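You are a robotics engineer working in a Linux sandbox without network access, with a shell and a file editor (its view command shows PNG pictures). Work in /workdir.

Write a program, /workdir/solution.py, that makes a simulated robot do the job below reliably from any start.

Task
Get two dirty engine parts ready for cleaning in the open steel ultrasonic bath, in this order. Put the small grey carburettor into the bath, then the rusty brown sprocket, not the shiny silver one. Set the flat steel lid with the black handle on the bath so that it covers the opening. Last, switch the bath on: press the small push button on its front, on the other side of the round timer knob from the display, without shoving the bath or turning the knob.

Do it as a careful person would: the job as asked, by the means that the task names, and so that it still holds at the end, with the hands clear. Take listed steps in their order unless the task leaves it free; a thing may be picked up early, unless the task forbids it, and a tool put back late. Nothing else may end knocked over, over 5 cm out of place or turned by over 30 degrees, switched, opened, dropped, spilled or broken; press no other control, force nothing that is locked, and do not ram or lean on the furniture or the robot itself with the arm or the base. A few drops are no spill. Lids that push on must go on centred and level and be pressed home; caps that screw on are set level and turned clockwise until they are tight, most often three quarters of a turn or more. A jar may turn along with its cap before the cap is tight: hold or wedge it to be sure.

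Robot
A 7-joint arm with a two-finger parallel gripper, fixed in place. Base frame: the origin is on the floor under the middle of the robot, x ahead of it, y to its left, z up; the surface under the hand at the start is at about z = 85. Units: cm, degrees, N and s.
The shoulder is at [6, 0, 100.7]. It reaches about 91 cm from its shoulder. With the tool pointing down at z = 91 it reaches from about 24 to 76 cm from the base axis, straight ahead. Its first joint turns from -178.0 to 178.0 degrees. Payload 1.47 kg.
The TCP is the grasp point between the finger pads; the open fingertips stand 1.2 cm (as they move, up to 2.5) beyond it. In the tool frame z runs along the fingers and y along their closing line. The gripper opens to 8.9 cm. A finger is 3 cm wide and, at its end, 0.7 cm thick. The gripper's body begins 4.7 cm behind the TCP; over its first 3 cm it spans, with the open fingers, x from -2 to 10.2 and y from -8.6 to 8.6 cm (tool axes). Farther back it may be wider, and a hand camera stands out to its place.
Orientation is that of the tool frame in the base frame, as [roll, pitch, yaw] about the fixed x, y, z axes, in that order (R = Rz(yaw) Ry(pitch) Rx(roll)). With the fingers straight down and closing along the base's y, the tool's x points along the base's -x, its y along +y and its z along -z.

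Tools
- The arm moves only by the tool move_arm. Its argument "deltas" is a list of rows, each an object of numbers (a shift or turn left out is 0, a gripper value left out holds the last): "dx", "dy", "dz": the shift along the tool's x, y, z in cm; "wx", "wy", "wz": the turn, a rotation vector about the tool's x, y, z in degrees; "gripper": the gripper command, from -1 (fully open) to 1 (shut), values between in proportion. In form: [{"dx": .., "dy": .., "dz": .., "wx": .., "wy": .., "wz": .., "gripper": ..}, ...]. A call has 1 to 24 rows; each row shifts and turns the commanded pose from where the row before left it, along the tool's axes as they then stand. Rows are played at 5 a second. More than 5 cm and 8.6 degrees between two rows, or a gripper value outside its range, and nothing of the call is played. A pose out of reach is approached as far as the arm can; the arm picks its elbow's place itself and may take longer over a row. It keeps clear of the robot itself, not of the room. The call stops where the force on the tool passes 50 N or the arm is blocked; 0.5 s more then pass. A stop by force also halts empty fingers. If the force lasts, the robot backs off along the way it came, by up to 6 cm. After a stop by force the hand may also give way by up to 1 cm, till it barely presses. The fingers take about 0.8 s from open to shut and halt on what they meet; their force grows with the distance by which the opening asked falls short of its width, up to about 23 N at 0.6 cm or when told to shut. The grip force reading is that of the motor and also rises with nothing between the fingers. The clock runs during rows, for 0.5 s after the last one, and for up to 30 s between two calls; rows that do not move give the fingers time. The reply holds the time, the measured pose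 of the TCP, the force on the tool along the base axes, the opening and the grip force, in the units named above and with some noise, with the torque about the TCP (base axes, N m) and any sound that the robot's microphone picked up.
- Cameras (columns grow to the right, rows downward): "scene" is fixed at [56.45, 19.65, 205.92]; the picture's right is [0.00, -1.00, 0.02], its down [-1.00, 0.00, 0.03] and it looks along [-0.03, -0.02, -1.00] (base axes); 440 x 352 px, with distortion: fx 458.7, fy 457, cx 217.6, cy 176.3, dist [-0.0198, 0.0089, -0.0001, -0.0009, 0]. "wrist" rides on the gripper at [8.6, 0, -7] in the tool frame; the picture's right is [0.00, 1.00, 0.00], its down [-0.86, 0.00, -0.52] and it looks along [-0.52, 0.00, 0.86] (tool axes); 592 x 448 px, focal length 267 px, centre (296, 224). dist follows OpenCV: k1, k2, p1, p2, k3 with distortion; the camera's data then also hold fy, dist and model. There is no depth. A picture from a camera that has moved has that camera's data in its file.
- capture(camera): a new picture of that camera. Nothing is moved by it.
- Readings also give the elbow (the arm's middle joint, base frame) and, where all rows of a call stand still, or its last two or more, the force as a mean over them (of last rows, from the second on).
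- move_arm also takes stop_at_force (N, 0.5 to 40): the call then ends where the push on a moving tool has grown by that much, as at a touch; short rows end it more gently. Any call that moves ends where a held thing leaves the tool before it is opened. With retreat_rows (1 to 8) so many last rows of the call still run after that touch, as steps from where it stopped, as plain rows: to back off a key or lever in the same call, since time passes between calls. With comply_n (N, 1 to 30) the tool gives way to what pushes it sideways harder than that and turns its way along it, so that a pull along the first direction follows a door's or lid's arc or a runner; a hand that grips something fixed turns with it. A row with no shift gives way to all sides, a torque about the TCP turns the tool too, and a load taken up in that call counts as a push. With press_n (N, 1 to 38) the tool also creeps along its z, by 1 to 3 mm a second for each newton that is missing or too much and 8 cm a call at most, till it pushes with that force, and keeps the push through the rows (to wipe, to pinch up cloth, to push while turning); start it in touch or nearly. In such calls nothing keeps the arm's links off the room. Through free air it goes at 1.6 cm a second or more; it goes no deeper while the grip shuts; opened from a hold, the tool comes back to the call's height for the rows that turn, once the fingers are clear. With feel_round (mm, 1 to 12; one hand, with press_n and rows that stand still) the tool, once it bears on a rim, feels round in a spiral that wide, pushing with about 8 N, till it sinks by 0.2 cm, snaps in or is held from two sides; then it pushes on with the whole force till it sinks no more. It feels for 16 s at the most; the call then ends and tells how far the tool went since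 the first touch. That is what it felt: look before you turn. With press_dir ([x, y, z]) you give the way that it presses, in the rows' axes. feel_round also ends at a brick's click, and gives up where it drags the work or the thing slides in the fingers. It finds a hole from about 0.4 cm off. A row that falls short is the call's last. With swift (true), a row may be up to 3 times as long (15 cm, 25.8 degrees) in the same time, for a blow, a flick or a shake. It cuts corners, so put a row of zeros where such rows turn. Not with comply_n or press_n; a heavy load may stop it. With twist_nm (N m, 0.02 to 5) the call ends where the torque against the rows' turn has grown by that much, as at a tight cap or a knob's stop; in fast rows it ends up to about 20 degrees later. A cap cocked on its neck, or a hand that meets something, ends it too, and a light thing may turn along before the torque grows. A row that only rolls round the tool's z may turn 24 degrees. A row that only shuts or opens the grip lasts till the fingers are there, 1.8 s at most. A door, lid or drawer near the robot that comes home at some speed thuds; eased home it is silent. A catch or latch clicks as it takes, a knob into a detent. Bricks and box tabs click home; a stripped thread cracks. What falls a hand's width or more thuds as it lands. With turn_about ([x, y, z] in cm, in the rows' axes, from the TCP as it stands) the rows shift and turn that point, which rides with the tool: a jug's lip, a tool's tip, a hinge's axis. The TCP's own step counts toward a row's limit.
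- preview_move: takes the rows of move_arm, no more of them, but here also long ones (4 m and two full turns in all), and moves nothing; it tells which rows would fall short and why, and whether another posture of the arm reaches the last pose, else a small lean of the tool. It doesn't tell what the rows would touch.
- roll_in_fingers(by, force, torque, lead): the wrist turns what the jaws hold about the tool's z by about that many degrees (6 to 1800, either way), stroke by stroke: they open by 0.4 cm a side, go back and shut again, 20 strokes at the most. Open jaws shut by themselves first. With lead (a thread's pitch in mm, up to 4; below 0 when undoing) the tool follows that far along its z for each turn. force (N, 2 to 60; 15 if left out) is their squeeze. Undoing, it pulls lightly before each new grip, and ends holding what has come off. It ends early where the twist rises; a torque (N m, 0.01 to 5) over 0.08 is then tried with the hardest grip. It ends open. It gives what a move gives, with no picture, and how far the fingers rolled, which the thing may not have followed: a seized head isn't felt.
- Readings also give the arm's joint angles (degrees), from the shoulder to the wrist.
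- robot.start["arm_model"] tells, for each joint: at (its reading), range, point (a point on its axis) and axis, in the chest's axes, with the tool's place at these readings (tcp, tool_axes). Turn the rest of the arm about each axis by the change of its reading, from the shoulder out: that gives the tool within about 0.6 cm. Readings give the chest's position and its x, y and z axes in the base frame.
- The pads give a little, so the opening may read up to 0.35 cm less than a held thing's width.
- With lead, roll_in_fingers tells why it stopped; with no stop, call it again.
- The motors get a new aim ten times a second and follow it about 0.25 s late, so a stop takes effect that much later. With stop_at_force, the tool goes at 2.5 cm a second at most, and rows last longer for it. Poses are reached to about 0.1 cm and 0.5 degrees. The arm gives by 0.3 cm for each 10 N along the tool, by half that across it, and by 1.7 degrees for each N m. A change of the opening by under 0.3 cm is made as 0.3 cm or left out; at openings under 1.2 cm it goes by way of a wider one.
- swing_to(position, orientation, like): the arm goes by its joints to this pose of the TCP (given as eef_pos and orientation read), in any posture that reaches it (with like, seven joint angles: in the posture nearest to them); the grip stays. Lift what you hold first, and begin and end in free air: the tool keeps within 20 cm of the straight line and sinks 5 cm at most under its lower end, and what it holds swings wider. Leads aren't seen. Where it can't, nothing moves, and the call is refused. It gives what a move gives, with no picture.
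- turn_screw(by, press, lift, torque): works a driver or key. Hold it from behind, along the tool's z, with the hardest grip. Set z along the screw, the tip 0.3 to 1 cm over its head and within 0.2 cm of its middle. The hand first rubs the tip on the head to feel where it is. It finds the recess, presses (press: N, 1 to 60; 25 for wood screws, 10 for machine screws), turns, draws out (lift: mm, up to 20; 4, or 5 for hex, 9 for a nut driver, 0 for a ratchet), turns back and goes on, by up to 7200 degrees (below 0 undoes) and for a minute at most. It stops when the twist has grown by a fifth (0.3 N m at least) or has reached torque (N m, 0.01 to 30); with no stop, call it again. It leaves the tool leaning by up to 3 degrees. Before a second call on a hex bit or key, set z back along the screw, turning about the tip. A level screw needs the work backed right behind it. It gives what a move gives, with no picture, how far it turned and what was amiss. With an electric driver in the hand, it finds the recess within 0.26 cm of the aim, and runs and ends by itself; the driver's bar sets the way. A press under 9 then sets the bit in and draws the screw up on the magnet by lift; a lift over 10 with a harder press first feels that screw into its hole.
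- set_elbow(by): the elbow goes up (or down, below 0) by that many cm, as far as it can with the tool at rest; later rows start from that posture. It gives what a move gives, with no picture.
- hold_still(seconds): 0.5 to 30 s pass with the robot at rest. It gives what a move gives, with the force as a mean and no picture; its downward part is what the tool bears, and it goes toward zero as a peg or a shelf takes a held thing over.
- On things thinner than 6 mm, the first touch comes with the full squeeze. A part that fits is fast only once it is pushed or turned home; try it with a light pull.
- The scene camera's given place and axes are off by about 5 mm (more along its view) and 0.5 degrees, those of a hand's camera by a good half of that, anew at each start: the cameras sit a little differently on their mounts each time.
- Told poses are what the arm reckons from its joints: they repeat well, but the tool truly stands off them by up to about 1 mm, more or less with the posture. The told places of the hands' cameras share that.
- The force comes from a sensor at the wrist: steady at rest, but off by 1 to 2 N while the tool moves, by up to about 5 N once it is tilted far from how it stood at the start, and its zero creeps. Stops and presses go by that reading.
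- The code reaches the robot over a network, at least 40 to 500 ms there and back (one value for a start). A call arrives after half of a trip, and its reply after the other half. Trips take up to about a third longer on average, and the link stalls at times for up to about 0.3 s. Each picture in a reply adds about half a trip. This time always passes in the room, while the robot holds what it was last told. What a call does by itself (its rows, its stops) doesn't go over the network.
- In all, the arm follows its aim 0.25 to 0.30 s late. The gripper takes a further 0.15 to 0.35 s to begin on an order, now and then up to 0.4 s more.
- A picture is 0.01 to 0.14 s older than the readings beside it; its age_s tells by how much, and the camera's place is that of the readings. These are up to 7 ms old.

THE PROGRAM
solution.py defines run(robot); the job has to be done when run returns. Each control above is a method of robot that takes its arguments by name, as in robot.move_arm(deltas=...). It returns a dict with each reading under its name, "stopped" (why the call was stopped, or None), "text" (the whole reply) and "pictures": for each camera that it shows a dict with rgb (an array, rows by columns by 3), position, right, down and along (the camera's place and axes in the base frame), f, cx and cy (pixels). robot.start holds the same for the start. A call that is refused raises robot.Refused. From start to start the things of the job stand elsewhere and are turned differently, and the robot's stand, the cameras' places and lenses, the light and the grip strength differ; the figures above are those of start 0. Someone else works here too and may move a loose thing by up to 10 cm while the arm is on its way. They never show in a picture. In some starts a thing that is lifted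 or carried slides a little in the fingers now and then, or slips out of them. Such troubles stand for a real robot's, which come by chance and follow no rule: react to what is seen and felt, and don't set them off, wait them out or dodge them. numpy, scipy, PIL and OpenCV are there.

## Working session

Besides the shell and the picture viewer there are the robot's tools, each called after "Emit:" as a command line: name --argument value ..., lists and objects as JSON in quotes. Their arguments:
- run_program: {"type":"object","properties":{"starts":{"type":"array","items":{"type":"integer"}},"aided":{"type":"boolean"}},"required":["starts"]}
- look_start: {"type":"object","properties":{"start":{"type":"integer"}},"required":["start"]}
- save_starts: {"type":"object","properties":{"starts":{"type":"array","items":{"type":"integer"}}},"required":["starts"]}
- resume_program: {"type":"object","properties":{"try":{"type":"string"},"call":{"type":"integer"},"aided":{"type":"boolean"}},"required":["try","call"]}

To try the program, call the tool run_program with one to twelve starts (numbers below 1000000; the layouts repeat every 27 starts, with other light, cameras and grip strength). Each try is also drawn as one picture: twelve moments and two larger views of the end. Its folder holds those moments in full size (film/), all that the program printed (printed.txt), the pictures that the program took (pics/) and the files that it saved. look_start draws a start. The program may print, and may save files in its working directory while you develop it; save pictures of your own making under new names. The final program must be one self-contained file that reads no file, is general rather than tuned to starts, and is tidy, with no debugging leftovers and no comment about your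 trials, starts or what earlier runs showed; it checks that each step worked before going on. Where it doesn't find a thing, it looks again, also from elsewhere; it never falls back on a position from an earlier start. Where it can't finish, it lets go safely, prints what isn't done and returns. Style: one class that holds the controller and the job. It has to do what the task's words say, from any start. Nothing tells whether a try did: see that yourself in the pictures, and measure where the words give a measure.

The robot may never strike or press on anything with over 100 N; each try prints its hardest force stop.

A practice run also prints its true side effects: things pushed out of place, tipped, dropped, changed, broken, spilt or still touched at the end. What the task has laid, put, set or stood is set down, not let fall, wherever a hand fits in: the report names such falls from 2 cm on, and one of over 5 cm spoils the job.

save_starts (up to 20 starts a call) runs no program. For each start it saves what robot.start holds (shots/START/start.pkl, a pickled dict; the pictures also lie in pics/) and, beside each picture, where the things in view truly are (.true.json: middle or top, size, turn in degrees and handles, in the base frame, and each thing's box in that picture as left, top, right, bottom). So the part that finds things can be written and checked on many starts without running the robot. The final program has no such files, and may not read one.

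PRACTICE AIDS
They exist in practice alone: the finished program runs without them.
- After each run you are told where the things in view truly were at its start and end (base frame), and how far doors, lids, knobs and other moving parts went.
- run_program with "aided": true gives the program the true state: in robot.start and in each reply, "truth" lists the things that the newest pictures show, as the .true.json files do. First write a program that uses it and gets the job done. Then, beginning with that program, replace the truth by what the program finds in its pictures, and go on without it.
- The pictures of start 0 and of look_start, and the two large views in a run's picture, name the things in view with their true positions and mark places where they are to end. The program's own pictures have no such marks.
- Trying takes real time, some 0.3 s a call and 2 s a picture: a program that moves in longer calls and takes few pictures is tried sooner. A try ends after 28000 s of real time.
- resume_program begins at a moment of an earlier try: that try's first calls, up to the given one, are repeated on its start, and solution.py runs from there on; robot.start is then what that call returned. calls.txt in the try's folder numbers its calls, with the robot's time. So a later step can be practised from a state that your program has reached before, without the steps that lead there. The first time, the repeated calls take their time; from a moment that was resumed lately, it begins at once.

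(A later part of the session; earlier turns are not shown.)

```bash
cd /workdir; sed -n 225,290p src/a_head.py; sed -n 1,62p src/b_vision.py
```

```text
def finger_edges(opening):
    """The edges of the fingertips that the hand camera sees, in the tool's frame."""
    half, tip = opening / 2 + 0.1, fingertip(opening) - 0.035
    line = np.array([(1.35, half + 0.7, tip), (1.35, half, tip), (-1.64, half, tip), (-1.64, half, tip - 3)])
    return dashes(line[::-1], line * [1, -1, 1], pitch=0.15)


def hand_parts(opening):
    """Convex parts round what the hand camera sees of the hand, in the tool's frame."""
    half, tip = opening / 2, fingertip(opening)
    finger = np.vstack([lattice([-1.8, 1.8], [half - 0.25, half + 1.0], [tip + 0.25]),
                        lattice([-1.8, 1.8], [half - 0.25, half + 1.9], [tip - 3.7])])
    link = np.vstack([lattice([-1.2, 1.6], [half - 0.2, half + 2.4], [tip - 3.2]),
                      lattice([-1.2, 1.6], [1.5, 5.4 + 0.45 * opening], [-3.8 - 0.35 * opening])])
    return [finger, link, finger * [1, -1, 1], link * [1, -1, 1], lattice([-2.6, 2.6], [-5.5, 5.5], [-4.4, -6])]


@functools.lru_cache
def hand_outline(opening):
    """Points on the fingers, their links, the body, the housings and the flange, in the tool's frame."""
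    half, tip = opening / 2, fingertip(opening)
    knuckle = [np.interp(opening, [0, 2.9, 6.2, 8.9], values)
               for values in ([5.2, 6.5, 7.85, 8.7], [-3.7, -4.5, -5.7, -6.8])]
    side = [lattice([-1.55, -0.5, 0.5, 1.55], [half, half + 0.7], [tip]),
            lattice([-1.55, 1.55], [half + 1.3], tip - np.array([1, 2.5, 4.2])),
            *(lattice([-0.7, 0.7], [y], [z]) for y, z in np.linspace([half + 1.7, tip - 4.6], knuckle, 8))]
    parts = side + [points * [1, -1, 1] for points in side]
    for x, z in np.linspace([2.3, -4.8], [3.8, -15.6], 8):
        parts.append(lattice([-x, 0, x], [-5.1, -2, 2, 5.1], [z]))
    housings = [np.linspace([7.4, -7.9], [9.7, -6.6], 5), [[10.8, -8.6], [8.6, -9.9], [6, -10.6]],
                np.linspace([-5.42, -8.15], [-5.42, -12], 10), [[-4.2, -8.15]]]
    parts += [lattice([x], [-1.5, 1.5], [z]) for x, z in np.vstack(housings)]
    parts += [[5 * along(angle) + [0, 0, z] for angle in range(0, 360, 45)] for z in (-17, -21, -25)]
    return np.vstack(parts)


def pinches(body, fittings):
    """Firm ways to pinch a body, given as points in the tool's axes, as rows of (x, y, tip's z, width).

    In each the body is as thick right between the pads as it is wide, with its fittings, in all that they sweep.
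    """
    cell, size = 0.25, 56

    def flanks(points):
        cells = tuple(np.round(points[:, [0, 2]] / cell).astype(int).T + size // 2)
        sides = np.full((2, size, size), -20, np.float32)
        for side, sign in zip(sides, (1, -1)):
            np.maximum.at(side, cells, sign * points[:, 1])
        return np.array([cv2.morphologyEx(side, cv2.MORPH_CLOSE, np.ones((2, 2))) for side in sides])

    def swept(image, half, lead):
        """The most within `half` cm to each side, up to `lead` cm beyond the tip."""
        wide = np.maximum.accumulate(cv2.dilate(image, np.ones((1 + 2 * round(half / cell), 1))), axis=1)
        return wide[:, np.clip(np.arange(size) + round(lead / cell), 0, size - 1)]

    bare = flanks(body)
    left, right = np.maximum(bare, flanks(fittings))
    width = swept(left, 1.75, 0.25) + swept(right, 1.75, 0.25)
    firm = (swept(bare.sum(0), 1.0, -0.75) > np.maximum(width - 0.25, 1.5)) & (swept(left, 2.0, -4.5) < -10)
    middle = (swept(left, 1.75, 0.25) - swept(right, 1.75, 0.25)) / 2
    x, z = cell * (np.array(np.nonzero(firm)) - size // 2)
    return np.column_stack([x, middle[firm], z, width[firm]])


# ---------------------------------------------------------------- pictures

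GRID = np.arange(-96, 96, 0.5)      # the cells of a plan, along x and along y
# For the small parts: the height of the middle, the radius of the core and of a ring round it.
BLOBS = {'carburettor': (3.85, 2.8, 5.5, 7.5), 'sprocket': (SPROCKET_TOP, 2.6, 3.8, 5.5)}


def undistorted(picture):
    matrix = np.array([[picture['f'], 0, picture['cx'] - 0.5],
                       [0, picture.get('fy', picture['f']), picture['cy'] - 0.5], [0, 0, 1]])
    lens = np.array(picture.get('dist', np.zeros(5)), float)
    rgb = cv2.undistort(np.ascontiguousarray(picture['rgb']), matrix, lens)
    clear = np.zeros(rgb.shape[:2], np.uint8)
    clear[3:-3, 3:-3] = 1
    frame = np.column_stack([picture['right'], picture['down'], picture['along']])
    return View(rgb, clear, Place(np.array(picture['position'], float), frame), matrix)


def remounted(view, error):
    """The view of a camera that stands off its told place by an error along its own axes."""
    return view._replace(eye=Place(to_base(view.eye, error), view.eye.frame))


def project(view, points):
    own = to_own(view.eye, points) @ view.matrix.T
    return own[..., :2] / np.maximum(own[..., 2:], 0.1)


def sample(image, pixels):
    pixels = np.asarray(pixels, np.float32)
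    return cv2.remap(image, pixels[..., 0], pixels[..., 1], cv2.INTER_LINEAR)


def silhouette(view, place, parts):
    mask = np.zeros(view.clear.shape, np.uint8)
    for part in parts:
        own = to_own(view.eye, to_base(place, part))
        if own[:, 2].min() < 1:     # cut off what lies behind the camera
            ahead, behind = own[own[:, 2] >= 1][:, None], own[own[:, 2] < 1]
            cuts = ahead + (behind - ahead) * (ahead[..., 2:] - 1) / (ahead - behind)[..., 2:]
            own = np.vstack([*ahead, *cuts, np.empty((0, 3))])
        if len(own):
            pixels = own @ view.matrix[:2].T / own[:, 2:]
            cv2.fillConvexPoly(mask, cv2.convexHull((8 * pixels).astype(np.int32)), 1, shift=3)
    return mask


def without(view, place, parts):
    """A view with some parts masked out."""
    return view._replace(clear=view.clear & ~silhouette(view, place, parts))


def closeup(view, point, half=7.0, size=112):
    """A square cut-out round a point of the room."""
    pixel = project(view, point)
    scale = size / 2 / half / scale_at(view, point)
    warp = np.array([[scale, 0, size / 2 - scale * pixel[0]], [0, scale, size / 2 - scale * pixel[1]], [0, 0, 1]])
    rgb, clear = (cv2.warpAffine(image, warp[:2], (size, size)) for image in (view.rgb, view.clear))
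    return View(rgb, clear, view.eye, warp @ view.matrix)


def plan(view, image, z):
```

```bash
cd /workdir; cat src/c_ctrl.py
```

```text
class BathJob:
    """The arm's controller, its eyes and the job."""

    def __init__(self, robot):
        self.robot = robot
        self.shoulder = np.add(robot.start['chest position'], robot.start['arm_model']['point'][0])
        self.places = {}            # where each thing was last seen or put
        self.hints = {}             # for a thing whose place is not known, a point to look at first
        self.mount = np.zeros(3)    # how far the hand camera stands off its told place
        self.lookout = None         # the pose over the bath, and the view from it before the present step
        self.held = None            # the thing in the fingers
        self.exit = []              # the stations from the hand's work back into free air
        self.misses = []            # the poses of grasps that have failed
        self.retakes = 0            # how often the carburettor has been reached for in the tank
        self.read(robot.start)

    # ------------------------------------------------------- reach and room

    def bearing(self, point):
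        """The direction of a point, seen from the shoulder."""
        offset = np.asarray(point)[..., :2] - self.shoulder[:2]
        return np.degrees(np.arctan2(offset[..., 1], offset[..., 0]))

    def wrist(self, poses):
        """The wrist's position and the last joint's angle, with the elbow up."""
        frames = axes(poses)
        hub = poses[..., :3] - WRIST_BACK * frames[..., 2]
        inward = np.einsum('...i,...ij->...j', self.shoulder - hub, frames[..., :2])
        inward /= np.linalg.norm(inward, axis=-1, keepdims=True)
        wrist = hub + WRIST_ASIDE * np.einsum('...ij,...j->...i', frames[..., :2], inward)
        return wrist, np.degrees(np.arctan2(inward[..., 1], -inward[..., 0]))

    def slack(self, poses):
        """The reach to spare at each pose; below zero it is not reached."""
        wrist, roll = self.wrist(poses)
        stretch = np.linalg.norm(wrist - self.shoulder, axis=-1)
        return np.min([ARM_SPAN - stretch, stretch - 23, apart(wrist, self.shoulder) - 9,
                       (160 - np.abs(roll)) / 5], axis=0)

    def gaps(self, poses, opening=None, skip=None):
        """For each pose, the gaps between the known things and the points of the hand and its load."""
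        poses = np.atleast_2d(poses)
        outline = hand_outline(round(self.opening if opening is None else opening, 1))
        if self.held:
            outline = np.vstack([outline, self.held.outline])
        points = outline @ axes(poses).transpose(0, 2, 1) + poses[:, None, :3]
        points = np.concatenate([points, self.wrist(poses)[0][:, None]], axis=1)
        gaps = np.full(points.shape[:2], 99, np.float32)
        for name in self.places.keys() - {skip}:
            own = np.moveaxis(to_own(self.places[name], points), 2, 0).astype(np.float32, order='C')
            for low, high in np.float32(BOXES[name])[..., None, None]:
                beyond = np.maximum(low - own, own - high)
                outside = np.sqrt(np.sum(np.maximum(beyond, 0) ** 2, axis=0))
                gaps = np.minimum(gaps, outside + np.minimum(beyond.max(0), 0))
        gaps[:, -1] -= WRIST_GIRTH
        return gaps

    def clearance(self, poses, opening=None, skip=None):
        """The least of those gaps at each pose."""
        poses = np.atleast_2d(poses)
        batches = np.array_split(poses, 1 + len(poses) // 100)
        return np.concatenate([self.gaps(batch, opening, skip).min(1) for batch in batches if len(batch)] + [[]])

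    def level_under(self, point, skip=None):
        """The height of the surface that a thing at this point rests on."""
        if 'bath' in self.places:
            own = np.abs(to_own(self.places['bath'], point[:3])[:2])
            if np.all(own < TANK_HALF):
                return BENCH + TANK_FLOOR
            if np.all(own < RIM_HALF):
                return BENCH + RIM
        if 'lid' in self.places.keys() - {skip} and np.all(np.abs(to_own(self.places['lid'], point[:3])[:2]) < LID_HALF):
            return self.places['lid'].origin[2] + LID_TOP
        return BENCH

    def in_tank(self, point):
        return self.level_under(point) == BENCH + TANK_FLOOR and point[2] < BENCH + RIM - 1

    # ---------------------------------------------------------------- paths

    def path(self, stations, arc=False):
        """Closely spaced poses through the stations, straight or in arcs round the shoulder.

        The heading turns the way round that keeps the last joint off its limit.
        """
        stations = np.array(stations, float)
        bearings = self.bearing(stations)
        stations[:, 3] = bearings + wrap(stations[:, 3] - bearings)
        poses = [stations[:1]]
        for a, b in zip(stations, stations[1:]):
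            count = 2 + int(max(np.linalg.norm(b[:3] - a[:3]) / 1.5, np.abs(b[3:] - a[3:]).max() / 4))
            leg = np.linspace(a, b, count)
            if arc:
                turn = np.radians(np.linspace(self.bearing(a), self.bearing(b), count))
                radius = np.linspace(apart(a, self.shoulder), apart(b, self.shoulder), count)
                leg[:, :2] = self.shoulder[:2] + radius[:, None] * np.c_[np.cos(turn), np.sin(turn)]
            poses.append(leg[1:])
        return np.vstack(poses)

    def route(self, start, goal):
        """A free way between two poses: direct, or else by way of two higher ones."""
        needs = [(min(2.0, self.clearance(end)[0] - 0.15), min(0.4, self.slack(end) - 0.05)) for end in (start, goal)]

        def free(a, b, gap, spare):
            poses = self.path([a, b], arc=True)
            return self.slack(poses).min() >= spare and self.clearance(poses).min() >= gap

        def outlets(pose, gap, spare):
            sidesteps = [(0, 0), (-8, 0), *itertools.product([4, 9, 16, 26], [0, -45, 45, -85, 85])]
            for (distance, side), height in itertools.product(sidesteps, [0, 110, 116, 122]):
                via = shifted(pose, -distance * along(self.bearing(pose) + side))
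                via[2] = max(pose[2], height)
                if height > pose[2] or height == 0:
                    yield via, functools.lru_cache(functools.partial(free, pose, via, gap, spare))

        loosest = np.min(needs, axis=0)
        if free(start, goal, *loosest):
            return self.path([start, goal], arc=True)
        pairs = list(itertools.product(outlets(start, *needs[0]), outlets(goal, *needs[1])))
        ways = np.array([[start, first[0], last[0], goal] for first, last in pairs])
        lengths = np.linalg.norm(np.diff(ways[..., :3], axis=1), axis=2).sum(1)
        for index in np.argsort(lengths, kind='stable'):
            (first, first_free), (last, last_free) = pairs[index]
            if first_free() and last_free() and free(first, last, *loosest):
                return self.path(ways[index], arc=True)
        raise Setback('no free way for the arm')

    def way_out(self, pose, opening=None, skip=None, straight=3.0):
        """Stations from a pose up into free air: a straight leg, then always the roomiest step."""
        sunk = self.in_tank(pose)
        way = [pose, raised(pose, straight) if sunk else shifted(pose, -straight * axes(pose)[:, 2])]
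        while sunk and self.slack(way[1]) < 0.1 and way[1][4] < pose[4] + straight:
            way[1][4] += 0.5
        steps = lattice([-0.5, 0, 0.5], [-0.5, 0, 0.5], [1.5], [0], [-3, 0, 3], [-2.5, 0, 2.5])
        effort = np.abs(steps) @ [0.05, 0.05, 0, 0, 0.02, 0.02]
        top = BENCH + RIM + 5 if sunk else pose[2] + 5
        while way[-1][2] < top or self.clearance(way[-1], opening)[0] < 2.0:
            if len(way) > 20:
                raise Setback('no way up into free air')
            options = way[-1] + steps
            room = np.column_stack([self.gaps(options, opening, skip), self.slack(options), np.full(len(steps), 1.5)])
            way.append(options[np.argmin(0.1 * np.log(np.exp(-np.maximum(room, -5) / 0.1).sum(1)) + effort)])
        return np.array(way)

    # ----------------------------------------------------------- controller

    def read(self, reply):
        roll, pitch, yaw = reply['orientation']
        self.pose = np.array([*reply['eef_pos'], yaw, -pitch, wrap(roll - 180)])
        self.opening, self.joints = reply['width'], reply['joint angles']
        self.view = None
        self.reply = reply  # DEV
        return reply

    def play(self, poses, **options):
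        """Play the rows that lead through some poses; tell why the call stopped, if it did."""
        frames = axes(poses)
        shifts = np.einsum('nij,ni->nj', frames[:-1], np.diff(poses[:, :3], axis=0))
        turns = Rotation.from_matrix(frames[:-1].transpose(0, 2, 1) @ frames[1:]).as_rotvec(degrees=True)
        rows = [dict(zip(('dx', 'dy', 'dz', 'wx', 'wy', 'wz'), row)) for row in np.hstack([shifts, turns]).tolist()]
        stopped = self.read(self.robot.move_arm(deltas=rows, **options))['stopped']
        self.log('play', poses[-1], '->', self.pose, self.reply['wrist_force'], self.opening, np.round(self.reply['joint angles']), (stopped or '')[:60], self.reply.get('heard') or '', self.reply['time_s'])  # DEV
        if self.held and self.opening < self.held.least:
            name, self.held = self.held.name, None
            self.hints[name] = self.pose[:3]
            raise Setback(f'the {name} slipped out of the fingers')
        return stopped

    def follow(self, poses, step=4.0, turn=8.0, **options):
        """Play a path, by at most `step` cm and `turn` degrees a row; tell why it stopped, if it did."""
        moves = np.diff(poses, axis=0)
        effort = np.r_[0, np.cumsum(1e-6 + np.maximum(
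            np.linalg.norm(moves[:, :3], axis=1) / step, np.abs(moves[:, 3:]).sum(1) / turn))]
        easing = [0.25, 0.5, 0.75] if step > 1 else []
        pace = np.r_[easing, np.ones(int(max(0, np.ceil(effort[-1] - 2 * sum(easing))))), easing[::-1]]
        marks = np.r_[0, np.cumsum(pace)] / pace.sum() * effort[-1]
        aims = np.column_stack([np.interp(marks, effort, column) for column in poses.T])
        for chunk in np.array_split(aims[1:], -(-len(pace) // 24)):
            start = self.pose + np.r_[0, 0, 0, 360 * np.round((chunk[0, 3] - self.pose[3]) / 360), 0, 0]
            stopped = self.play(np.vstack([start, chunk]), **options)
            if stopped:
                return stopped
            if not alike(self.pose, chunk[-1], 1.0):
                raise Shortfall('the arm fell short of its aim')
        return None

    def move(self, poses, **pace):
        """Follow a path on which nothing should be in the way."""
        stopped = self.follow(poses, **pace)
        if stopped:
            raise Setback('the arm was stopped: ' + stopped)

    def go(self, *stations, step=1.5):
        """Go straight through the stations."""
        self.move(self.path([self.pose, *stations]), step=step, turn=5.0)

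    def travel(self, goal):
        """Go to a pose through free air. The empty arm untwists itself where it is aloft or gets stuck."""
        if alike(self.pose, goal, 0.3):
            return
        try:
            self.move(self.route(self.pose, goal), **(dict(step=3.0, turn=6.0) if self.held else {}))
        except Shortfall:
            if self.held:
                raise
            aloft = shifted(self.pose, -3 * along(self.bearing(self.pose)) + [0, 0, max(0, ALOFT + 2 - self.pose[2])])
            self.travel_by_swing(aloft, goal)
        if not self.held and self.pose[2] > ALOFT and abs(self.joints[2]) > 20:
            self.swing(goal)

    def travel_by_swing(self, aloft, goal):
        """Rise as far as the arm can toward a high pose, swing into the upright posture there, and go on."""
        with contextlib.suppress(Shortfall):
            self.move(self.route(self.pose, aloft))
        if self.pose[2] > ALOFT - 4:
            self.swing(aloft)
        self.move(self.route(self.pose, goal))

    def feel(self, *stations, force=3.0, step=0.2):
        """Creep through the stations; tell whether a touch ended it."""
        return bool(self.follow(self.path([self.pose, *stations]), step=step, turn=1.5, stop_at_force=force))

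    def leave(self):
        """Back out into free air, from the nearest point of the way out."""
        if len(self.exit):
            way = self.path(self.exit)
            nearest = np.argmin(np.linalg.norm(way[:, :3] - self.pose[:3], axis=1))
            if nearest + 1 < len(way):
                self.go(*way[nearest + 1:])
            self.exit = []

    def swing(self, pose):
        """Go to a pose by the joints, into the posture with the elbow upright; tell whether the arm could."""
        wrist, roll = self.wrist(pose)
        like = [float(self.bearing(wrist)), 0, 0, 80, 0, 80, float(-roll)]
        orientation = [float(wrap(180 + pose[5])), float(-pose[4]), float(wrap(pose[3]))]
        try:
            self.read(self.robot.swing_to(position=pose[:3].tolist(), orientation=orientation, like=like))
        except self.robot.Refused:
            self.log('swing refused', pose)  # DEV
            return False
        self.log('swing', pose, self.pose, self.reply['joint angles'], self.reply['stopped'])  # DEV
        return True

    def set_opening(self, opening):
        opening = np.clip(opening, 0, FULL_OPENING)
        if abs(opening - self.opening) > 0.15:
            self.read(self.robot.move_arm(deltas=[{'gripper': float(1 - 2 * opening / FULL_OPENING)}]))
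            self.log('opening', opening, self.opening, self.reply['gripper_force'], self.reply['wrist_force'], self.pose)  # DEV

    def grip(self, name, width):
        """Shut the fingers on a thing and check its width."""
        asked = max(0.0, width - 1.4)
        self.set_opening(asked)
        if not max(asked + 0.35, width - 0.9) < self.opening < width + 0.7:
            raise Setback(f'the fingers did not get the {name}')
        place, tool = self.places.pop(name), tool_place(self.pose)
        self.held = Held(name, self.pose, self.opening, asked + 0.35,
                         Place(to_own(tool, place.origin), tool.frame.T @ place.frame),
                         to_own(tool, to_base(place, OUTLINES[name])))

    def release(self):
        """Let go of what has been set down, and back out."""
        held, tool = self.held, tool_place(self.pose)
        self.held = None
        self.set_opening(held.width + (2.0 if held.name == 'lid' else 1.0))
        self.places[held.name] = Place(to_base(tool, held.place.origin), tool.frame @ held.place.frame)
        self.exit = self.way_out(self.pose, skip=held.name)
        self.leave()

    def log(self, *a):  # DEV
        with np.printoptions(precision=2, suppress=True, linewidth=250), open('log.txt', 'a') as f:  # DEV
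            print(*[round(float(x), 2) if isinstance(x, (float, np.floating)) else x for x in a], file=f)  # DEV
```

```bash
cd /workdir; cat src/d_eyes.py
```

```text
    # ----------------------------------------------------------------- eyes

    def look(self):
        """What the hand camera sees from here."""
        if self.view is None:
            picture = self.robot.capture(camera='wrist')['pictures']['wrist']
            self.keep(picture)  # DEV
            self.view = undistorted(picture)
        return without(remounted(self.view, self.mount), tool_place(self.pose), hand_parts(self.opening))

    def keep(self, picture):  # DEV
        import pickle, sys  # DEV
        self.n = getattr(self, 'n', 0) + 1  # DEV
        tag = sys._getframe(2).f_code.co_name + '_' + sys._getframe(3).f_code.co_name  # DEV
        pickle.dump((dict(picture), self.pose, self.opening, dict(mount=self.mount, places={k: tuple(v) for k, v in self.places.items()})), open(f'p{self.n:02d}_{tag}.pkl', 'wb'))  # DEV
        self.log('pic', self.n, tag)  # DEV
    # DEV
    def overview(self, picture):
        """A picture of the scene camera, without the hand."""
        return without(undistorted(picture), tool_place(self.pose), [lattice([-6, 11], [-9, 9], [-16, 2])])

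    def look_pose(self, point, distance, side=0.0):
        """A free pose from which the hand camera looks down on a point, turned to one side if asked."""
        farther, pitch, turn = lattice([0, 5, 10], [20, 30, 10, 40, 0, 50], [0, 30, -30]).T
        poses = pose_at(point, self.bearing(point) + side + turn, pitch - 20 * (side != 0), 0, EYE)
        poses[:, :3] -= axes(poses) @ [-0.4, 0, 0.92] * (distance + farther)[:, None]
        free = (self.slack(poses) > 0.5) & (self.clearance(poses, FULL_OPENING) > 2.5)
        return poses[np.argmax(free)] if free.any() else None

    def look_from(self, pose):
        self.travel(pose)
        self.set_opening(FULL_OPENING)
        return self.look()

    def unhidden(self, view, level):
        """A view without what the bath hides of a level."""
        if 'bath' in self.places and level < BENCH + RIM:
            return without(view, self.places['bath'], CORNERS['bath'])
        return view

    def spot(self, name, view):
        """Likely places of a thing in a view, within reach and out of the tank, the likeliest first."""
        if name == 'bath':
            found = spot_outlines(view, [RIM_EDGES], BENCH)
        else:
            search = (functools.partial(spot_blobs, name) if name in BLOBS else
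                      lambda seen, level: spot_outlines(seen, [PLATE_EDGES, HANDLE_EDGES], level))
            found = search(self.unhidden(view, BENCH), BENCH)
            if 'bath' in self.places:
                found += [(score, place) for score, place in search(view, BENCH + RIM)
                          if np.all(np.abs(to_own(self.places['bath'], place.origin)[:2]) < np.add(RIM_HALF, 0.5))
                          and (name == 'lid' or self.level_under(place.origin) != BENCH + TANK_FLOOR)]
        found.sort(key=lambda sighting: -sighting[0])
        self.log('spot', name, [(round(float(s), 2), p.origin.round(1).tolist()) for s, p in found[:4]])  # DEV
        return [place for _, place in found if 20 < apart(place.origin, self.shoulder) < 88]

    def clues(self, name):
        """Points where a thing may be: where it was, then what shows from ever more sides."""
        if name in self.places:
            yield self.places.pop(name).origin
        if name in self.hints:
            yield self.hints.pop(name)
        ahead = self.bearing(self.places['bath'].origin) if 'bath' in self.places else 0.0
        bearings = np.unique(np.clip(ahead + np.array([-55, -20, 20, 55]), -75, 75))
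        for bearing, pitch in itertools.product(sorted(bearings, key=lambda angle: abs(angle - ahead)), [32, 8]):
            view = self.look_from(pose_at(self.shoulder + 44 * along(bearing) + [0, 0, 20], bearing, pitch))
            yield from (place.origin for place in self.spot(name, view)[:2])
        view = self.overview(self.robot.capture(camera='scene')['pictures']['scene'])
        yield from (place.origin for place in self.spot(name, view)[:3])

    def find(self, name):
        """Look down on each clue, and on what shows near it, until a thing's place has been measured."""
        measure = {'bath': self.measure_bath, 'lid': self.measure_lid}.get(name, functools.partial(self.measure_part, name))
        visited = []
        for clue in self.clues(name):
            points = [clue]
            for point in points:
                pose = self.pose_over(name, point)
                if pose is None or any(apart(point, other) < 3.5 for other in visited):
                    continue
                visited.append(point)
                seen = self.spot(name, self.look_from(pose))[:3]
                here = [guess for guess in seen if apart(guess.origin, point) < 4]
                place = measure(here[0]) if here else None
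                if place:
                    self.log('FOUND', name, place.origin, yaw_of(place), tilt_of(place))  # DEV
                    self.places[name] = place
                    return
                points += [guess.origin for guess in seen if apart(guess.origin, clue) < 22 and len(points) < 5]
        raise Setback(f'the {name} is not to be seen')

    def pose_over(self, name, point):
        """A pose for a close look at a thing that may be at a point."""
        if name == 'bath':
            return self.look_pose([*(point - 2 * along(self.bearing(point)))[:2], BENCH + RIM], 24)
        if self.level_under(point) > BENCH + 2:
            return self.look_pose([*point[:2], BENCH + RIM + 2], 22)
        return self.look_pose([*point[:2], BENCH + 2], 27)

    def measure_bath(self, guess):
        """Fit the bath, with its front toward the robot, and with it the hand camera's mounting."""
        if to_own(guess, self.shoulder)[1] > 0:
            guess = upright(guess.origin, yaw_of(guess) + 180)
        view = self.look()
        bath, error = fit_bath(view, guess, to_base(tool_place(self.pose), finger_edges(self.opening)))
        share = edge_share(remounted(view, error), bath, RIM_EDGES)
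        self.log('bath', share, error)  # DEV
        if share < 0.7:
            return None
        self.mount = self.mount + error
        self.lookout = self.pose, self.look()
        return bath

    def measure_lid(self, guess):
        view = self.unhidden(self.look(), guess.origin[2])
        lid = fit_lid(view, guess, [0, 1, 5])
        shares = [edge_share(view, lid, edges, 0.25) for edges in (PLATE_EDGES, HANDLE_EDGES)]
        self.log('lid', np.array(shares))  # DEV
        return lid if min(shares) > 0.3 and sum(shares) > 0.9 else None

    def measure_part(self, name, guess):
        """Fit a small part to its silhouettes; the carburettor needs them from several sides."""
        level = BENCH + RIM if guess.origin[2] > BENCH + RIM - 1 else self.level_under([*guess.origin[:2], 0])
        level = BENCH if level == BENCH + TANK_FLOOR else level
        guess = rested(name, guess, level)
        cuts = [cut_out(name, self.unhidden(self.look(), level), guess.origin)]
        if name == 'sprocket':
            score, place = fit_masks(name, guess, cuts, level, [0, 1])
        else:
            score, place = fit_carburettor(guess, cuts, level)
            for side in (70, -70):
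                pose = self.look_pose(guess.origin, 26, side)
                if score > 0.65 and pose is not None and (len(cuts) < 2 or score < 0.86 or tilt_of(place) > 1):
                    self.log('part', name, score, place.origin, tilt_of(place))  # DEV
                    cuts.append(cut_out(name, self.unhidden(self.look_from(pose), level), guess.origin))
                    score, place = fit_carburettor(guess, cuts, level)
        self.log('part', name, score, place.origin, tilt_of(place))  # DEV
        return place if score > 0.74 else None

    def check_bath(self):
        """Go over the bath, note any small shift of it, and give the view."""
        view = self.look_from(self.lookout[0])
        bath = fit_bath(view, self.places['bath'])[0]
        if edge_share(view, bath, RIM_EDGES) > 0.8:
            self.places['bath'] = bath
        return view

    def find_in_tank(self, name):
        """Tell whether a part has come into the tank during this step, and note its place."""
        view = news_in_tank(self.check_bath(), self.lookout[1], self.places['bath'])
        floor = BENCH + TANK_FLOOR
        found = [(score, place) for score, place in spot_blobs(name, view, floor) if self.in_tank(place.origin)]
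        self.log('tank', name, [(round(float(s), 2), p.origin.round(1).tolist()) for s, p in found])  # DEV
        if not found:
            return False
        guess = max(found, key=lambda sighting: sighting[0])[1]
        cuts = [cut_out(name, view, guess.origin)]
        fit = fit_masks(name, guess, cuts, floor, [0, 1]) if name == 'sprocket' else fit_carburettor(guess, cuts, floor)
        self.log('IN TANK', name, fit[0], fit[1].origin, to_own(self.places['bath'], fit[1].origin), tilt_of(fit[1]))  # DEV
        bath, place = self.places['bath'], fit[1]
        outline = to_own(bath, to_base(place, OUTLINES[name]))[:, :2]
        excess = np.maximum(outline.max(0) - TANK_HALF, 0) + np.minimum(outline.min(0) + TANK_HALF, 0)
        self.places[name] = Place(place.origin - bath.frame[:, :2] @ excess, place.frame)
        return True

    def confirm(self, name):
        """Check with a fresh look that a thing still is where it was measured."""
        place = self.places[name]
        if self.in_tank(place.origin):
            return
        view = self.unhidden(self.look(), place.origin[2] + 1)
        if name == 'lid':
            score = max(edge_share(view, place, edges, 0.6) for edges in (PLATE_EDGES, HANDLE_EDGES))
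        else:
            score = overlap(name, place, [cut_out(name, view, place.origin)])
        self.log('confirm', name, score)  # DEV
        if score < 0.55:
            raise Setback(f'the {name} is no longer where it was')
```

```bash
cd /workdir; cat src/e_job.py
```

```text
    # --------------------------------------------------------------- grasps

    def far_end(self):
        """The sign of the bath's own x at the end that is farther from the robot."""
        return 1.0 if to_own(self.places['bath'], self.shoulder)[0] < 0 else -1.0

    def least_tilt(self, poses, tilts):
        """Of poses with ever more tilt, the tilt of the first that the arm reaches."""
        reached = self.slack(poses) > 0.3
        if not reached.any():
            raise Setback('the bath is out of reach')
        return tilts[np.argmax(reached)]

    def carburettor_grasps(self, place):
        """Pinches near its centre of mass, high and narrow, with about the pitch that the tank asks for."""
        bath, end, tilts = self.places['bath'], self.far_end(), np.arange(12.0, 48)
        inside = to_base(bath, [6 * end, -1.2, TANK_FLOOR + 6])
        least = self.least_tilt(pose_at(inside, yaw_of(bath) + 90, tilts, -6 * end, (0, 0, 2.4)), tilts)
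        bulk = to_base(place, BULK)
        body, fittings = (to_base(place, points) - bulk for points in (np.vstack(PARTS['carburettor']), FITTINGS))
        sunk = self.in_tank(bulk)
        turns = [-24, -12, 0, 12, 24] if sunk else range(0, 360, 15)
        for turn, extra, lean in itertools.product(turns, [0, 6, 14, -6, -12], [0, -8, 8] if sunk else [0]):
            angles = yaw_of(bath) + 90 + turn, least + extra, lean
            frame = axes([0, 0, 0, *angles])
            x, y, z, width = pinches(body @ frame, fittings @ frame).T
            tips = np.column_stack([x, y, z]) @ frame.T
            height = tips[:, 2] - body[:, 2].min()
            lever = np.linalg.norm((tips - frame[:, 2])[:, :2], axis=1)
            merit = (np.minimum(height, 4.5) - 0.6 * np.maximum(height - 4.5, 0) - 2 * lever - 0.8 * width
                     - max(0.1 * extra, -0.3 * extra) - 1.5 * abs(frame[:, 1] @ place.frame[:, 0]) * (tilt_of(place) < 10))
            merit[(height < 1.2) | (width > 5.2)] = -np.inf
            for index in np.argsort(-merit)[:12:4]:
                if np.isfinite(merit[index]):
                    pose = pose_at(bulk + tips[index], *angles, (0, 0, fingertip(width[index])))
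                    yield Grasp(3 * merit[index], pose, width[index], width[index] + 1.9)

    def sprocket_grasps(self, place):
        """Across its teeth, as upright as the room allows, with the fingers' near corners just over its level."""
        width, bearing = 2 * SPROCKET_RADIUS, self.bearing(place.origin)
        for turn, pitch in itertools.product(range(-150, 151, 15), range(0, 31, 6)):
            corner = place.origin - 0.7 * along(bearing + turn) + [0, 0, 0.5]
            pose = pose_at(corner, bearing + turn, pitch, 0, (-1.55, 0, fingertip(width)))
            yield Grasp(-0.8 * pitch - abs(turn) / 60, pose, width, width + 1.7)

    def lid_grasps(self, place):
        """By the handle's middle, leaning about it as far as the arm must to reach over the bath."""
        bath, tilts = self.places['bath'], np.arange(10.0, 45)
        pinch = (0, 0, fingertip(HANDLE_WIDTH) - 1.0)
        over = to_base(bath, [0, 0, RIM + HANDLE + 2.5])
        least = self.least_tilt(pose_at(over, yaw_of(bath), 0, tilts, pinch), tilts)
        for side, sign, extra in itertools.product([0, 180], [1, -1], [0, 4, 8]):
            frame = place.frame @ axes([0, 0, 0, side, 0, sign * (least + extra)])
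            yield Grasp(-0.2 * extra, pose_at(to_base(place, [0, 0, HANDLE]), *angles_of(frame), pinch), HANDLE_WIDTH, 3.0)

    def best_grasp(self, name):
        """The best grasp of a thing that the arm reaches with room round the hand, if there is one."""
        place = self.places[name]
        offers = {'carburettor': self.carburettor_grasps, 'sprocket': self.sprocket_grasps, 'lid': self.lid_grasps}
        sunk = self.in_tank(place.origin)
        best, best_score = None, -np.inf
        for grasp in sorted(offers[name](place), key=lambda grasp: -grasp.merit):
            if grasp.merit + 9 < best_score:
                break
            back = [0, 0, 0.5] if sunk else -4 * axes(grasp.pose)[:, 2]
            poses = np.array([grasp.pose, shifted(grasp.pose, back)])
            slack, gap = self.slack(poses).min(), self.clearance(poses, grasp.opening, skip=name).min()
            score = (grasp.merit + min(slack, 3) + 3 * min(gap, 2)
                     - 6 * sum(alike(grasp.pose, miss, 2.0) for miss in self.misses))
            if slack > 0 and gap > (0.03 if sunk else 0.35) and score > best_score:
                best, best_score = grasp._replace(merit=score), score
        self.log('grasp', name, best, best_score)  # DEV
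        return best

    def take(self, name):
        """Take a thing that has just been measured, and lift it into free air."""
        grasp = self.best_grasp(name)
        if grasp is None:
            raise Setback(f'there is no way to grasp the {name}')
        sunk = self.in_tank(self.places[name].origin)
        way = self.way_out(grasp.pose, grasp.opening, skip=name, straight=2.0 if sunk else 4.0)
        self.set_opening(grasp.opening)
        self.travel(way[-1])
        self.exit = way
        self.confirm(name)
        pace = dict(force=6, step=0.25) if sunk else dict(force=4, step=0.45)      # the water buoys the hand up
        if self.feel(*way[-2::-1], **pace) and not alike(self.pose, grasp.pose, 0.3):
            self.misses.append(grasp.pose)
            raise Setback(f'the fingers met something on their way to the {name}')
        self.confirm(name)
        if name == 'sprocket':
            if not self.feel(raised(grasp.pose, -2.0), force=2.5, step=0.12):
                raise Setback('the fingers did not find what the sprocket lies on')
            self.go(raised(self.pose, fingertip(grasp.width) - fingertip(grasp.opening)))
        try:
            self.grip(name, grasp.width)
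        except Setback:
            self.misses.append(grasp.pose)
            self.set_opening(grasp.opening)
            raise
        self.exit = self.way_out(self.pose, straight=2.0)
        self.leave()

    def put_back(self):
        """Set the held thing down where it was taken."""
        way = self.way_out(self.held.pose, straight=2.0)
        self.travel(way[-1])
        self.exit = way
        self.feel(*way[-2::-1], raised(way[0], -1.0), force=3, step=0.25)
        self.release()

    # -------------------------------------------------------------- the job

    def berth(self):
        """The pose in the tank that brings the held part nearest to the floor, level and with room round it.

        The carburettor goes to the far end, which leaves the rest of the floor to the sprocket.
        """
        bath, held = self.places['bath'], self.held
        liking = self.far_end() * (1.5 if held.name == 'carburettor' else -0.1)
        options = []
        for turn, pitch, lean in lattice([0, -12, 12], np.arange(12, 34, 1.5), [0, -7, 7, -14, 14]):
            angles = yaw_of(bath) + 90 + turn, pitch, lean
            frame = axes([0, 0, 0, *angles])
            load = held.outline @ frame.T @ bath.frame
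            low, high = -np.array(TANK_HALF) + 0.15 - load.min(0)[:2], np.array(TANK_HALF) - 0.15 - load.max(0)[:2]
            x, y, lift = lattice(np.linspace(low[0], high[0], 21), np.linspace(low[1], high[1], 5), np.arange(0.5, 4.6, 0.2)).T
            poses = pose_at(to_base(bath, np.column_stack([x, y, TANK_FLOOR + lift - load[:, 2].min()])), *angles)
            tilt = tilt_of(Place(0, frame @ axes(held.pose).T @ spin(0)))
            cost = 6 * lift + 0.2 * tilt + 0.03 * abs(turn) + 0.3 * y * (held.name == 'carburettor') - liking * x
            options.append(np.column_stack([cost, poses])[self.slack(poses) > 0.15])
        options = np.vstack(options)
        options = options[np.argsort(options[:, 0])]
        best, best_cost = None, np.inf
        for batch in np.array_split(options, 1 + len(options) // 300):
            if not len(batch) or batch[0, 0] > best_cost:
                break
            gap = self.clearance(batch[:, 1:], held.width + 1.0)
            cost = np.where(gap > 0.03, batch[:, 0] + 8 * np.maximum(0.45 - gap, 0), np.inf)
            if cost.min() < best_cost:
                best, best_cost = batch[np.argmin(cost), 1:], cost.min()
        if best is None:
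            raise Setback(f'there is no room in the tank for the {held.name}')
        return best

    def load_extent(self, pose):
        """The held part's lowest and highest own coordinates in the bath's frame, at a pose."""
        load = to_own(self.places['bath'], to_base(tool_place(pose), self.held.outline))
        return load.min(0), load.max(0)

    def set_in_tank(self):
        """Lower the held part until it meets the tank's floor, and let go."""
        berth = self.berth()
        back = self.places['bath'].frame[:, 1]
        way = self.way_out(berth, straight=1.0)
        self.log('berth', berth, to_own(self.places['bath'], berth[:3]), self.load_extent(berth), self.clearance(way), self.slack(way))  # DEV
        self.travel(way[-1])
        self.exit = way
        halt = min(3, len(way) - 1)
        if self.feel(*way[:halt - 1:-1], force=4, step=0.5):
            raise Setback(f'the {self.held.name} or the hand met the bath')
        if TANK_HALF[1] - self.load_extent(berth)[1][1] < 0.3:      # so near the back wall, go by touch
            edge = max(self.held.outline, key=lambda point: back @ axes(berth) @ point)
            beside = pose_at(to_base(tool_place(berth), edge) + [0, 0, 3], *berth[3:] + [0, 4, 0], edge)
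            touched = self.feel(shifted(beside, -0.5 * back), shifted(beside, 0.7 * back), force=2, step=0.12)
            error = ((self.pose - beside)[:3] @ back - 0.15) * touched
            self.log('wall', touched, error)  # DEV
            berth, way = shifted(berth, error * back), [shifted(berth, error * back)]
            self.go(shifted(beside, error * back), step=0.3)
        floor = raised(berth, TANK_FLOOR - self.load_extent(berth)[0][2])
        self.feel(*way[halt - 1::-1], raised(floor, -0.8), force=3, step=0.15)
        self.log('down', self.pose - floor)  # DEV
        if self.pose[2] - floor[2] > min(berth[2] - floor[2] + 1.8, 4.2):
            raise Setback(f'the {self.held.name} did not get down into the tank')
        self.release()

    def load(self, name):
        """Put a part into the bath. A carburettor that has fallen in is moved to the far end, if it can be."""
        if not self.find_in_tank(name):
            self.find(name)
        elif name == 'sprocket' or self.retakes == 3 or not self.best_grasp(name):
            print(f'The {name} is in the bath, but it fell in and was not set down.')
            return
        else:
            self.retakes += 1
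        self.take(name)
        self.set_in_tank()
        if not self.find_in_tank(name):
            raise Setback(f'the {name} is not in the tank')

    def cover(self):
        """Set the lid on the bath and check that it overlaps the opening all round."""
        self.check_bath()
        self.find('lid')
        self.take('lid')
        bath, held = self.places['bath'], self.held
        frames = [spin(yaw_of(bath) + side) @ held.place.frame.T for side in (0, 180)]
        seat = max((pose_at(to_base(bath, [0, 0, RIM]), *angles_of(frame), held.place.origin) for frame in frames),
                   key=self.slack)
        self.travel(raised(seat, 2.5))
        self.exit = np.array([seat, raised(seat, 2.5)])
        touched = self.feel(raised(seat, -1.5), force=3.5, step=0.15)
        self.log('seat', touched, self.pose - seat)  # DEV
        if not touched:
            raise Setback('the lid did not meet the rim')
        self.release()
        self.check_bath()
        seen = [place for place in self.spot('lid', self.look()) if place.origin[2] > BENCH + RIM - 1]
        lid = self.measure_lid(seen[0]) if seen else None
        if lid is None:
            raise Setback('the lid does not show on the bath')
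        self.places['lid'] = lid
        self.log('LID ON', to_own(bath, lid.origin), wrap(yaw_of(lid) - yaw_of(bath), 180))  # DEV
        if np.any(np.abs(to_own(lid, to_base(bath, rectangle(TANK_HALF, RIM)))[:, :2]) > np.subtract(LID_HALF, 1.0)):
            raise Setback('the lid does not cover the opening well')

    def switch_on(self):
        """Press the button with the shut fingers, unless the lamp over it is lit, and check that it is."""
        bath = self.places['bath']
        inward = bath.frame[:, 1]

        def pressing(button, short):
            pose = pose_at(to_base(bath, button), yaw_of(bath), 0, 48, (0, -0.7, fingertip(0)))
            return shifted(pose, -short * inward + [0, 0, max(0, 0.65 * (short - 1))])

        for x in (9.5, 5.0, 0.0, -6.0):
            button = find_button(self.look_from(pressing([x, -RIM_HALF[1], BUTTON_HEIGHT], 7.5)), bath)
            if button is not None:
                break
        else:
            raise Setback('the button is not to be seen')
        self.log('button', button)  # DEV
        way = np.array([pressing(button, short) for short in (1, 7)])
        self.travel(way[1])
        if lamp_is_lit(self.look(), bath, button):
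            return
        self.set_opening(0)
        self.exit = way
        if self.feel(way[0], force=4, step=0.45):
            raise Setback('the fingers met something before the button')
        depths = np.r_[np.linspace(0, 1.9, 23), 1.3, 0.7]
        self.play(np.array([shifted(self.pose, depth * inward) for depth in depths]), stop_at_force=6, retreat_rows=2)
        self.leave()
        if not lamp_is_lit(self.look(), bath, button):
            raise Setback('the lamp has not come on')

    def survey(self):
        """Note roughly where the things are, and bring the arm into its working posture."""
        view = self.overview(self.robot.start['pictures']['scene'])
        for name in ('bath', 'lid', 'carburettor', 'sprocket'):
            for place in self.spot(name, view)[:1]:
                self.places[name] = place
        for limit in (60, 30, 0):
            bearing = np.clip(self.bearing(self.pose), -limit, limit)
            if self.swing(pose_at(self.shoulder + 36 * along(bearing) + [0, 0, 26], bearing)):
                break

    def recover(self):
        """Get back into free air with empty fingers."""
        self.leave()
        if self.held:
            self.put_back()

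    def attempt(self, step, *arguments, tries=7):
        """Try a step until it has worked; give the last setback if it never does."""
        trouble = None
        for _ in range(tries):
            try:
                self.recover()
                step(*arguments)
                return None
            except (Setback, self.robot.Refused) as setback:
                trouble = setback
                self.log('SETBACK', setback)  # DEV
                print(self.reply['time_s'], setback)  # DEV
        return trouble

    def withdraw(self):
        """Take the open hand clear of everything."""
        bearing = np.clip(self.bearing(self.pose), -60, 60)
        self.travel(pose_at(self.shoulder + 40 * along(bearing) + [0, 0, 18], bearing))
        self.set_opening(FULL_OPENING)

    def run(self):
        steps = [('put the carburettor into the bath', self.load, 'carburettor'),
                 ('put the sprocket into the bath', self.load, 'sprocket'),
                 ('set the lid on the bath', self.cover),
                 ('switch the bath on', self.switch_on)]
        self.survey()
        for index, (_, step, *arguments) in enumerate(steps):
            trouble = self.attempt(self.find, 'bath', tries=2) if step != self.switch_on else None
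            trouble = trouble or self.attempt(step, *arguments)
            if trouble:
                print(f'Not done, as {trouble}:', '; '.join(task for task, *_ in steps[index:]))
                break
        self.attempt(self.withdraw, tries=3)


def run(robot):
    BathJob(robot).run()
```

```bash
cd /workdir/dev; cat w.py; echo ------; cat t24.py; echo ------; cat t25.py; echo -----; cat ev2.py; echo ----; cat t22.py; ls; ls ../runs | tr '\n' ' '; nproc
```

```text
# workbench for unaided runs' pickles
import sys,glob,pickle; sys.path.insert(0,'/workdir/dev')
from data import montage
exec(open('/workdir/src/a_head.py').read()+open('/workdir/src/b_vision.py').read())
cv2.setNumThreads(0)
def load(run,n):
    f=glob.glob(f'/workdir/runs/{run}/p{n:02d}_*.pkl')[0]
    pic,pose,op,st=pickle.load(open(f,'rb'))
    places={k:Place(*v) for k,v in st['places'].items()}
    v=without(remounted(undistorted(pic),st['mount']),tool_place(pose),hand_parts(op))
    return v,places,pose
def draw(cut,mask,place,name,k=2.5,gain=1.6):
    im=cv2.resize(np.clip(cut.rgb*gain,0,255).astype(np.uint8),None,fx=k,fy=k)
    im[cv2.resize(cut.clear,None,fx=k,fy=k)==0]//=2
    for m,c in ((mask,(255,0,255)),(silhouette(cut,place,CORNERS[name]),(0,255,0))):
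        cv2.drawContours(im,cv2.findContours(cv2.resize(m,None,fx=k,fy=k),cv2.RETR_LIST,cv2.CHAIN_APPROX_NONE)[0],-1,c,1)
    return im
------
from nv import *
from multiprocessing import Pool
import time
S3=pickle.load(open('set3.pkl','rb'))
def one(i):
    cv2.setNumThreads(1)
    tag,v,p=S3[i]; p=Place(*p); g=p.origin+along(i*77)*1.0
    cuts=[traces(mk(v),g)]
    st,_=fitc(g,cuts,85,0); s,q,e=match('carburettor',st[1],cuts,True)
    return tag,s,e,apart(q.origin,p.origin),abs(wrap(yaw_of(q)-yaw_of(p))),draw2(cuts[0][0],[q,p],'carburettor'),cuts[0][1]
t=time.time()
with Pool(2) as p: R=p.map(one,range(len(S3)))
print(time.time()-t)
for k in (1,2,3,4): print(np.percentile([r[k] for r in R],[0,2,5,10,25,50,75,90,95,98,100]).round(2))
R.sort(key=lambda r:r[1]); print([(r[0],round(r[1],2),round(r[3],2),round(r[4])) for r in R if r[3]>.45 or r[4]>7])
montage([r[5] for r in R[:8]]+[cv2.resize(((r[6][14:-14,14:-14]+1)*127).astype(np.uint8),None,fx=2,fy=2) for r in R[:8]],8)
------
from nv import *
from multiprocessing import Pool
from data import items,shots
import time,re
cv2.setNumThreads(0); mounts=pickle.load(open('mounts.pkl','rb'))
C=[]
for tags in (['011_1/p15','011_1/p14'],['011_5/p10','011_5/p15'],['014_7/p09','014_7/p10','014_7/p11'],['014_7/p09']):
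    vs=[]
    for tag,pic,pose,op,T in items('*',(tags[0][:3],)):
        if any(tag.startswith(t) for t in tags):
            vs.append(without(remounted(undistorted(pic),mounts.get(tag.split('/')[0],np.zeros(3))),tool_place(pose),hand_parts(op))); t=T['carburettor']
    C.append((tags[0]+' tilt%d'%t['tilt'],vs,np.array([*t['centre'][:2],88.3])))
for key,name,views,true,sc,o,tilt,group in pickle.load(open('set1.pkl','rb')):
    if name=='carburettor' and (true is None or key[0] in('031_start119','031_start122','023_start2')): C.append((f'{key[0]}/{group}',[mk(v) for v in views],o))
def one(i):
    cv2.setNumThreads(1); t=time.time()
    tag,vs,g=C[i]
    cuts=[traces(v,g) for v in vs]
    st,ly=fitc(g,cuts,85)
    e=[match('carburettor',f[1],cuts,True)[2] for f in (st,ly)]
    return '%s %.0fs st %.2f/%.2f ly %.2f/%.2f tilt %.0f'%(tag,time.time()-t,st[0],e[0],ly[0],e[1],tilt_of(ly[1])),draw2(cuts[0][0],[st[1],ly[1]],'carburettor'),max(st[0],ly[0])
with Pool(2) as p: R=p.map(one,range(len(C)))
R=[r for r in R if r[2]>.4]
for r in R: print(r[0])
montage([r[1] for r in R[:24]],8)
-----
from w import *
from multiprocessing import Pool
S=pickle.load(open('set2.pkl','rb'))
def mk(t): v=View(*t); return v._replace(eye=Place(*v.eye))
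def one(i):
    cv2.setNumThreads(1)
    tag,v,b,P=S[i]; v=mk(v); b=Place(*b)
    f=[(s,p.origin) for s,p in FN(NAME,v,85.) if 20<apart(p.origin,[6,0])<88 and abs(np.degrees(np.arctan2(p.origin[1],p.origin[0]-6)))<100]
    c,vis=P.get(NAME,(np.array([999,0,0]),0))
    t=max([s for s,o in f if apart(o,c)<4],default=0)
    fs=max([(s,o) for s,o in f if apart(o,c)>=6],default=(0,np.zeros(3)),key=lambda x:x[0])
    return i,tag,vis,t,fs[0],to_own(b,fs[1])[:2].round(),min([apart(o,c) for s,o in f if s==t],default=0)
def ev(fn,name='carburettor',show=12):
    global FN,NAME; FN,NAME=fn,name
    with Pool(2) as p: R=p.map(one,range(len(S)))
    for kind in (True,False):
        r=[x for x in R if x[1].startswith('scene')==kind]; V=[x for x in r if x[2]>.85]
        print('scene' if kind else 'wrist',len(V),'top',sum(x[3]>x[4] for x in V),'true pct',np.percentile([x[3] for x in V],[2,5,10,25,50]).round(2),'false pct',np.percentile([x[4] for x in r],[50,75,90,95,100]).round(2),'err',np.percentile([x[6] for x in V],[50,95]).round(1))
    bad=sorted([x for x in R if x[2]>.85],key=lambda x:x[3]-x[4])[:show]
    for x in bad: print(x[0],x[1],round(x[3],2),round(x[4],2),x[5])
    return R
if __name__=='__main__': ev(spot_blobs,show=0); ev(spot_blobs,'sprocket',3)
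----
from t21 import *
def make(lo,hi,sg=.13,blk=.45,k=5,pen=1.5):
  def spot(name, view, level):
    height, core, near, far = BLOBS[name]
    layers = np.dstack([likeness(name, view), yellow(view), busy(view,level+height,sg,blk)])
    layers, seen = plan(view, cv2.GaussianBlur(layers.astype(np.float32), (0, 0), 0.6), level + height)
    like, bench, b = cv2.split(layers)
    like = cv2.morphologyEx(like, cv2.MORPH_CLOSE, np.ones((k, k)))*ramp(b,lo,hi)
    def mean(image, region, needed):
        kernel = np.float32(region / region.sum())
        cover = cv2.filter2D(np.float32(seen), -1, kernel)
        return cv2.filter2D(image * seen, -1, kernel) / np.where(cover > needed, cover, np.nan)
    radius = np.hypot(*np.mgrid[-16:17, -16:17]) / 2
    ring = (radius >= near) & (radius <= far)
    score = (mean(like, radius <= core, 0.6) - pen * mean(like, ring, 0.1)) * (1 + mean(bench, ring, 0.1)) / 2
    score = np.nan_to_num(score).astype(np.float32)
    return [(score[row, column], rested(name, upright([GRID[column], GRID[row], 0], 0), level)) for row, column in peaks(score, 0.15)]
  return spot
for a in ((.1,.25),(.15,.3),(.08,.2,.2),(.12,.25,.2),(.1,.25,.2,.6)):
    print(a); ev(make(*a),show=4)
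aided_v1.py
base.py
data.py
e1.py
e2.py
e3.py
e4.py
ed.py
ev2.py
ev3.py
geo.py
inhand.py
kin.py
lg.sh
lib.py
m.png
m1.png
m1.py
m2.png
m2.py
m3.py
mkset.py
mkset2.py
mkset3.py
mock.py
mont.py
mounts.pkl
nv.py
resume.sh
set1.pkl
set2.pkl
set3.pkl
show.py
sum.py
t1.py
t10.py
t11.py
t12.py
t13.py
t14.py
t15.py
t16.py
t17.py
t18.py
t2.py
t20.py
t21.py
t22.py
t23.py
t24.py
t25.py
t3.py
t4.py
t5.py
t6.py
t7.py
t8.py
t9.py
v.py
w.py
002_start1 004_start0 005_start0 006_start0 007_start0 008_start11 009_start0 010_start11 010_start14 010_start20 010_start21 011_start1 011_start2 011_start3 011_start4 011_start5 011_start6 012_start1 013_start6 014_start10 014_start12 014_start13 014_start15 014_start16 014_start17 014_start6 014_start7 014_start8 014_start9 015_start10 016_start1 020_start8 021_start8 022_start8 023_start0 023_start2 024_start1 024_start10 024_start11 024_start3 024_start4 024_start5 024_start6 024_start7 024_start8 024_start9 025_start1 025_start10 025_start4 025_start7 025_start8 025_start9 026_start7 027_start7 028_start7 029_start7 030_start2 031_start119 031_start120 031_start121 031_start122 031_start123 031_start124 031_start125 031_start126 031_start127 031_start128 031_start129 031_start130 2
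```

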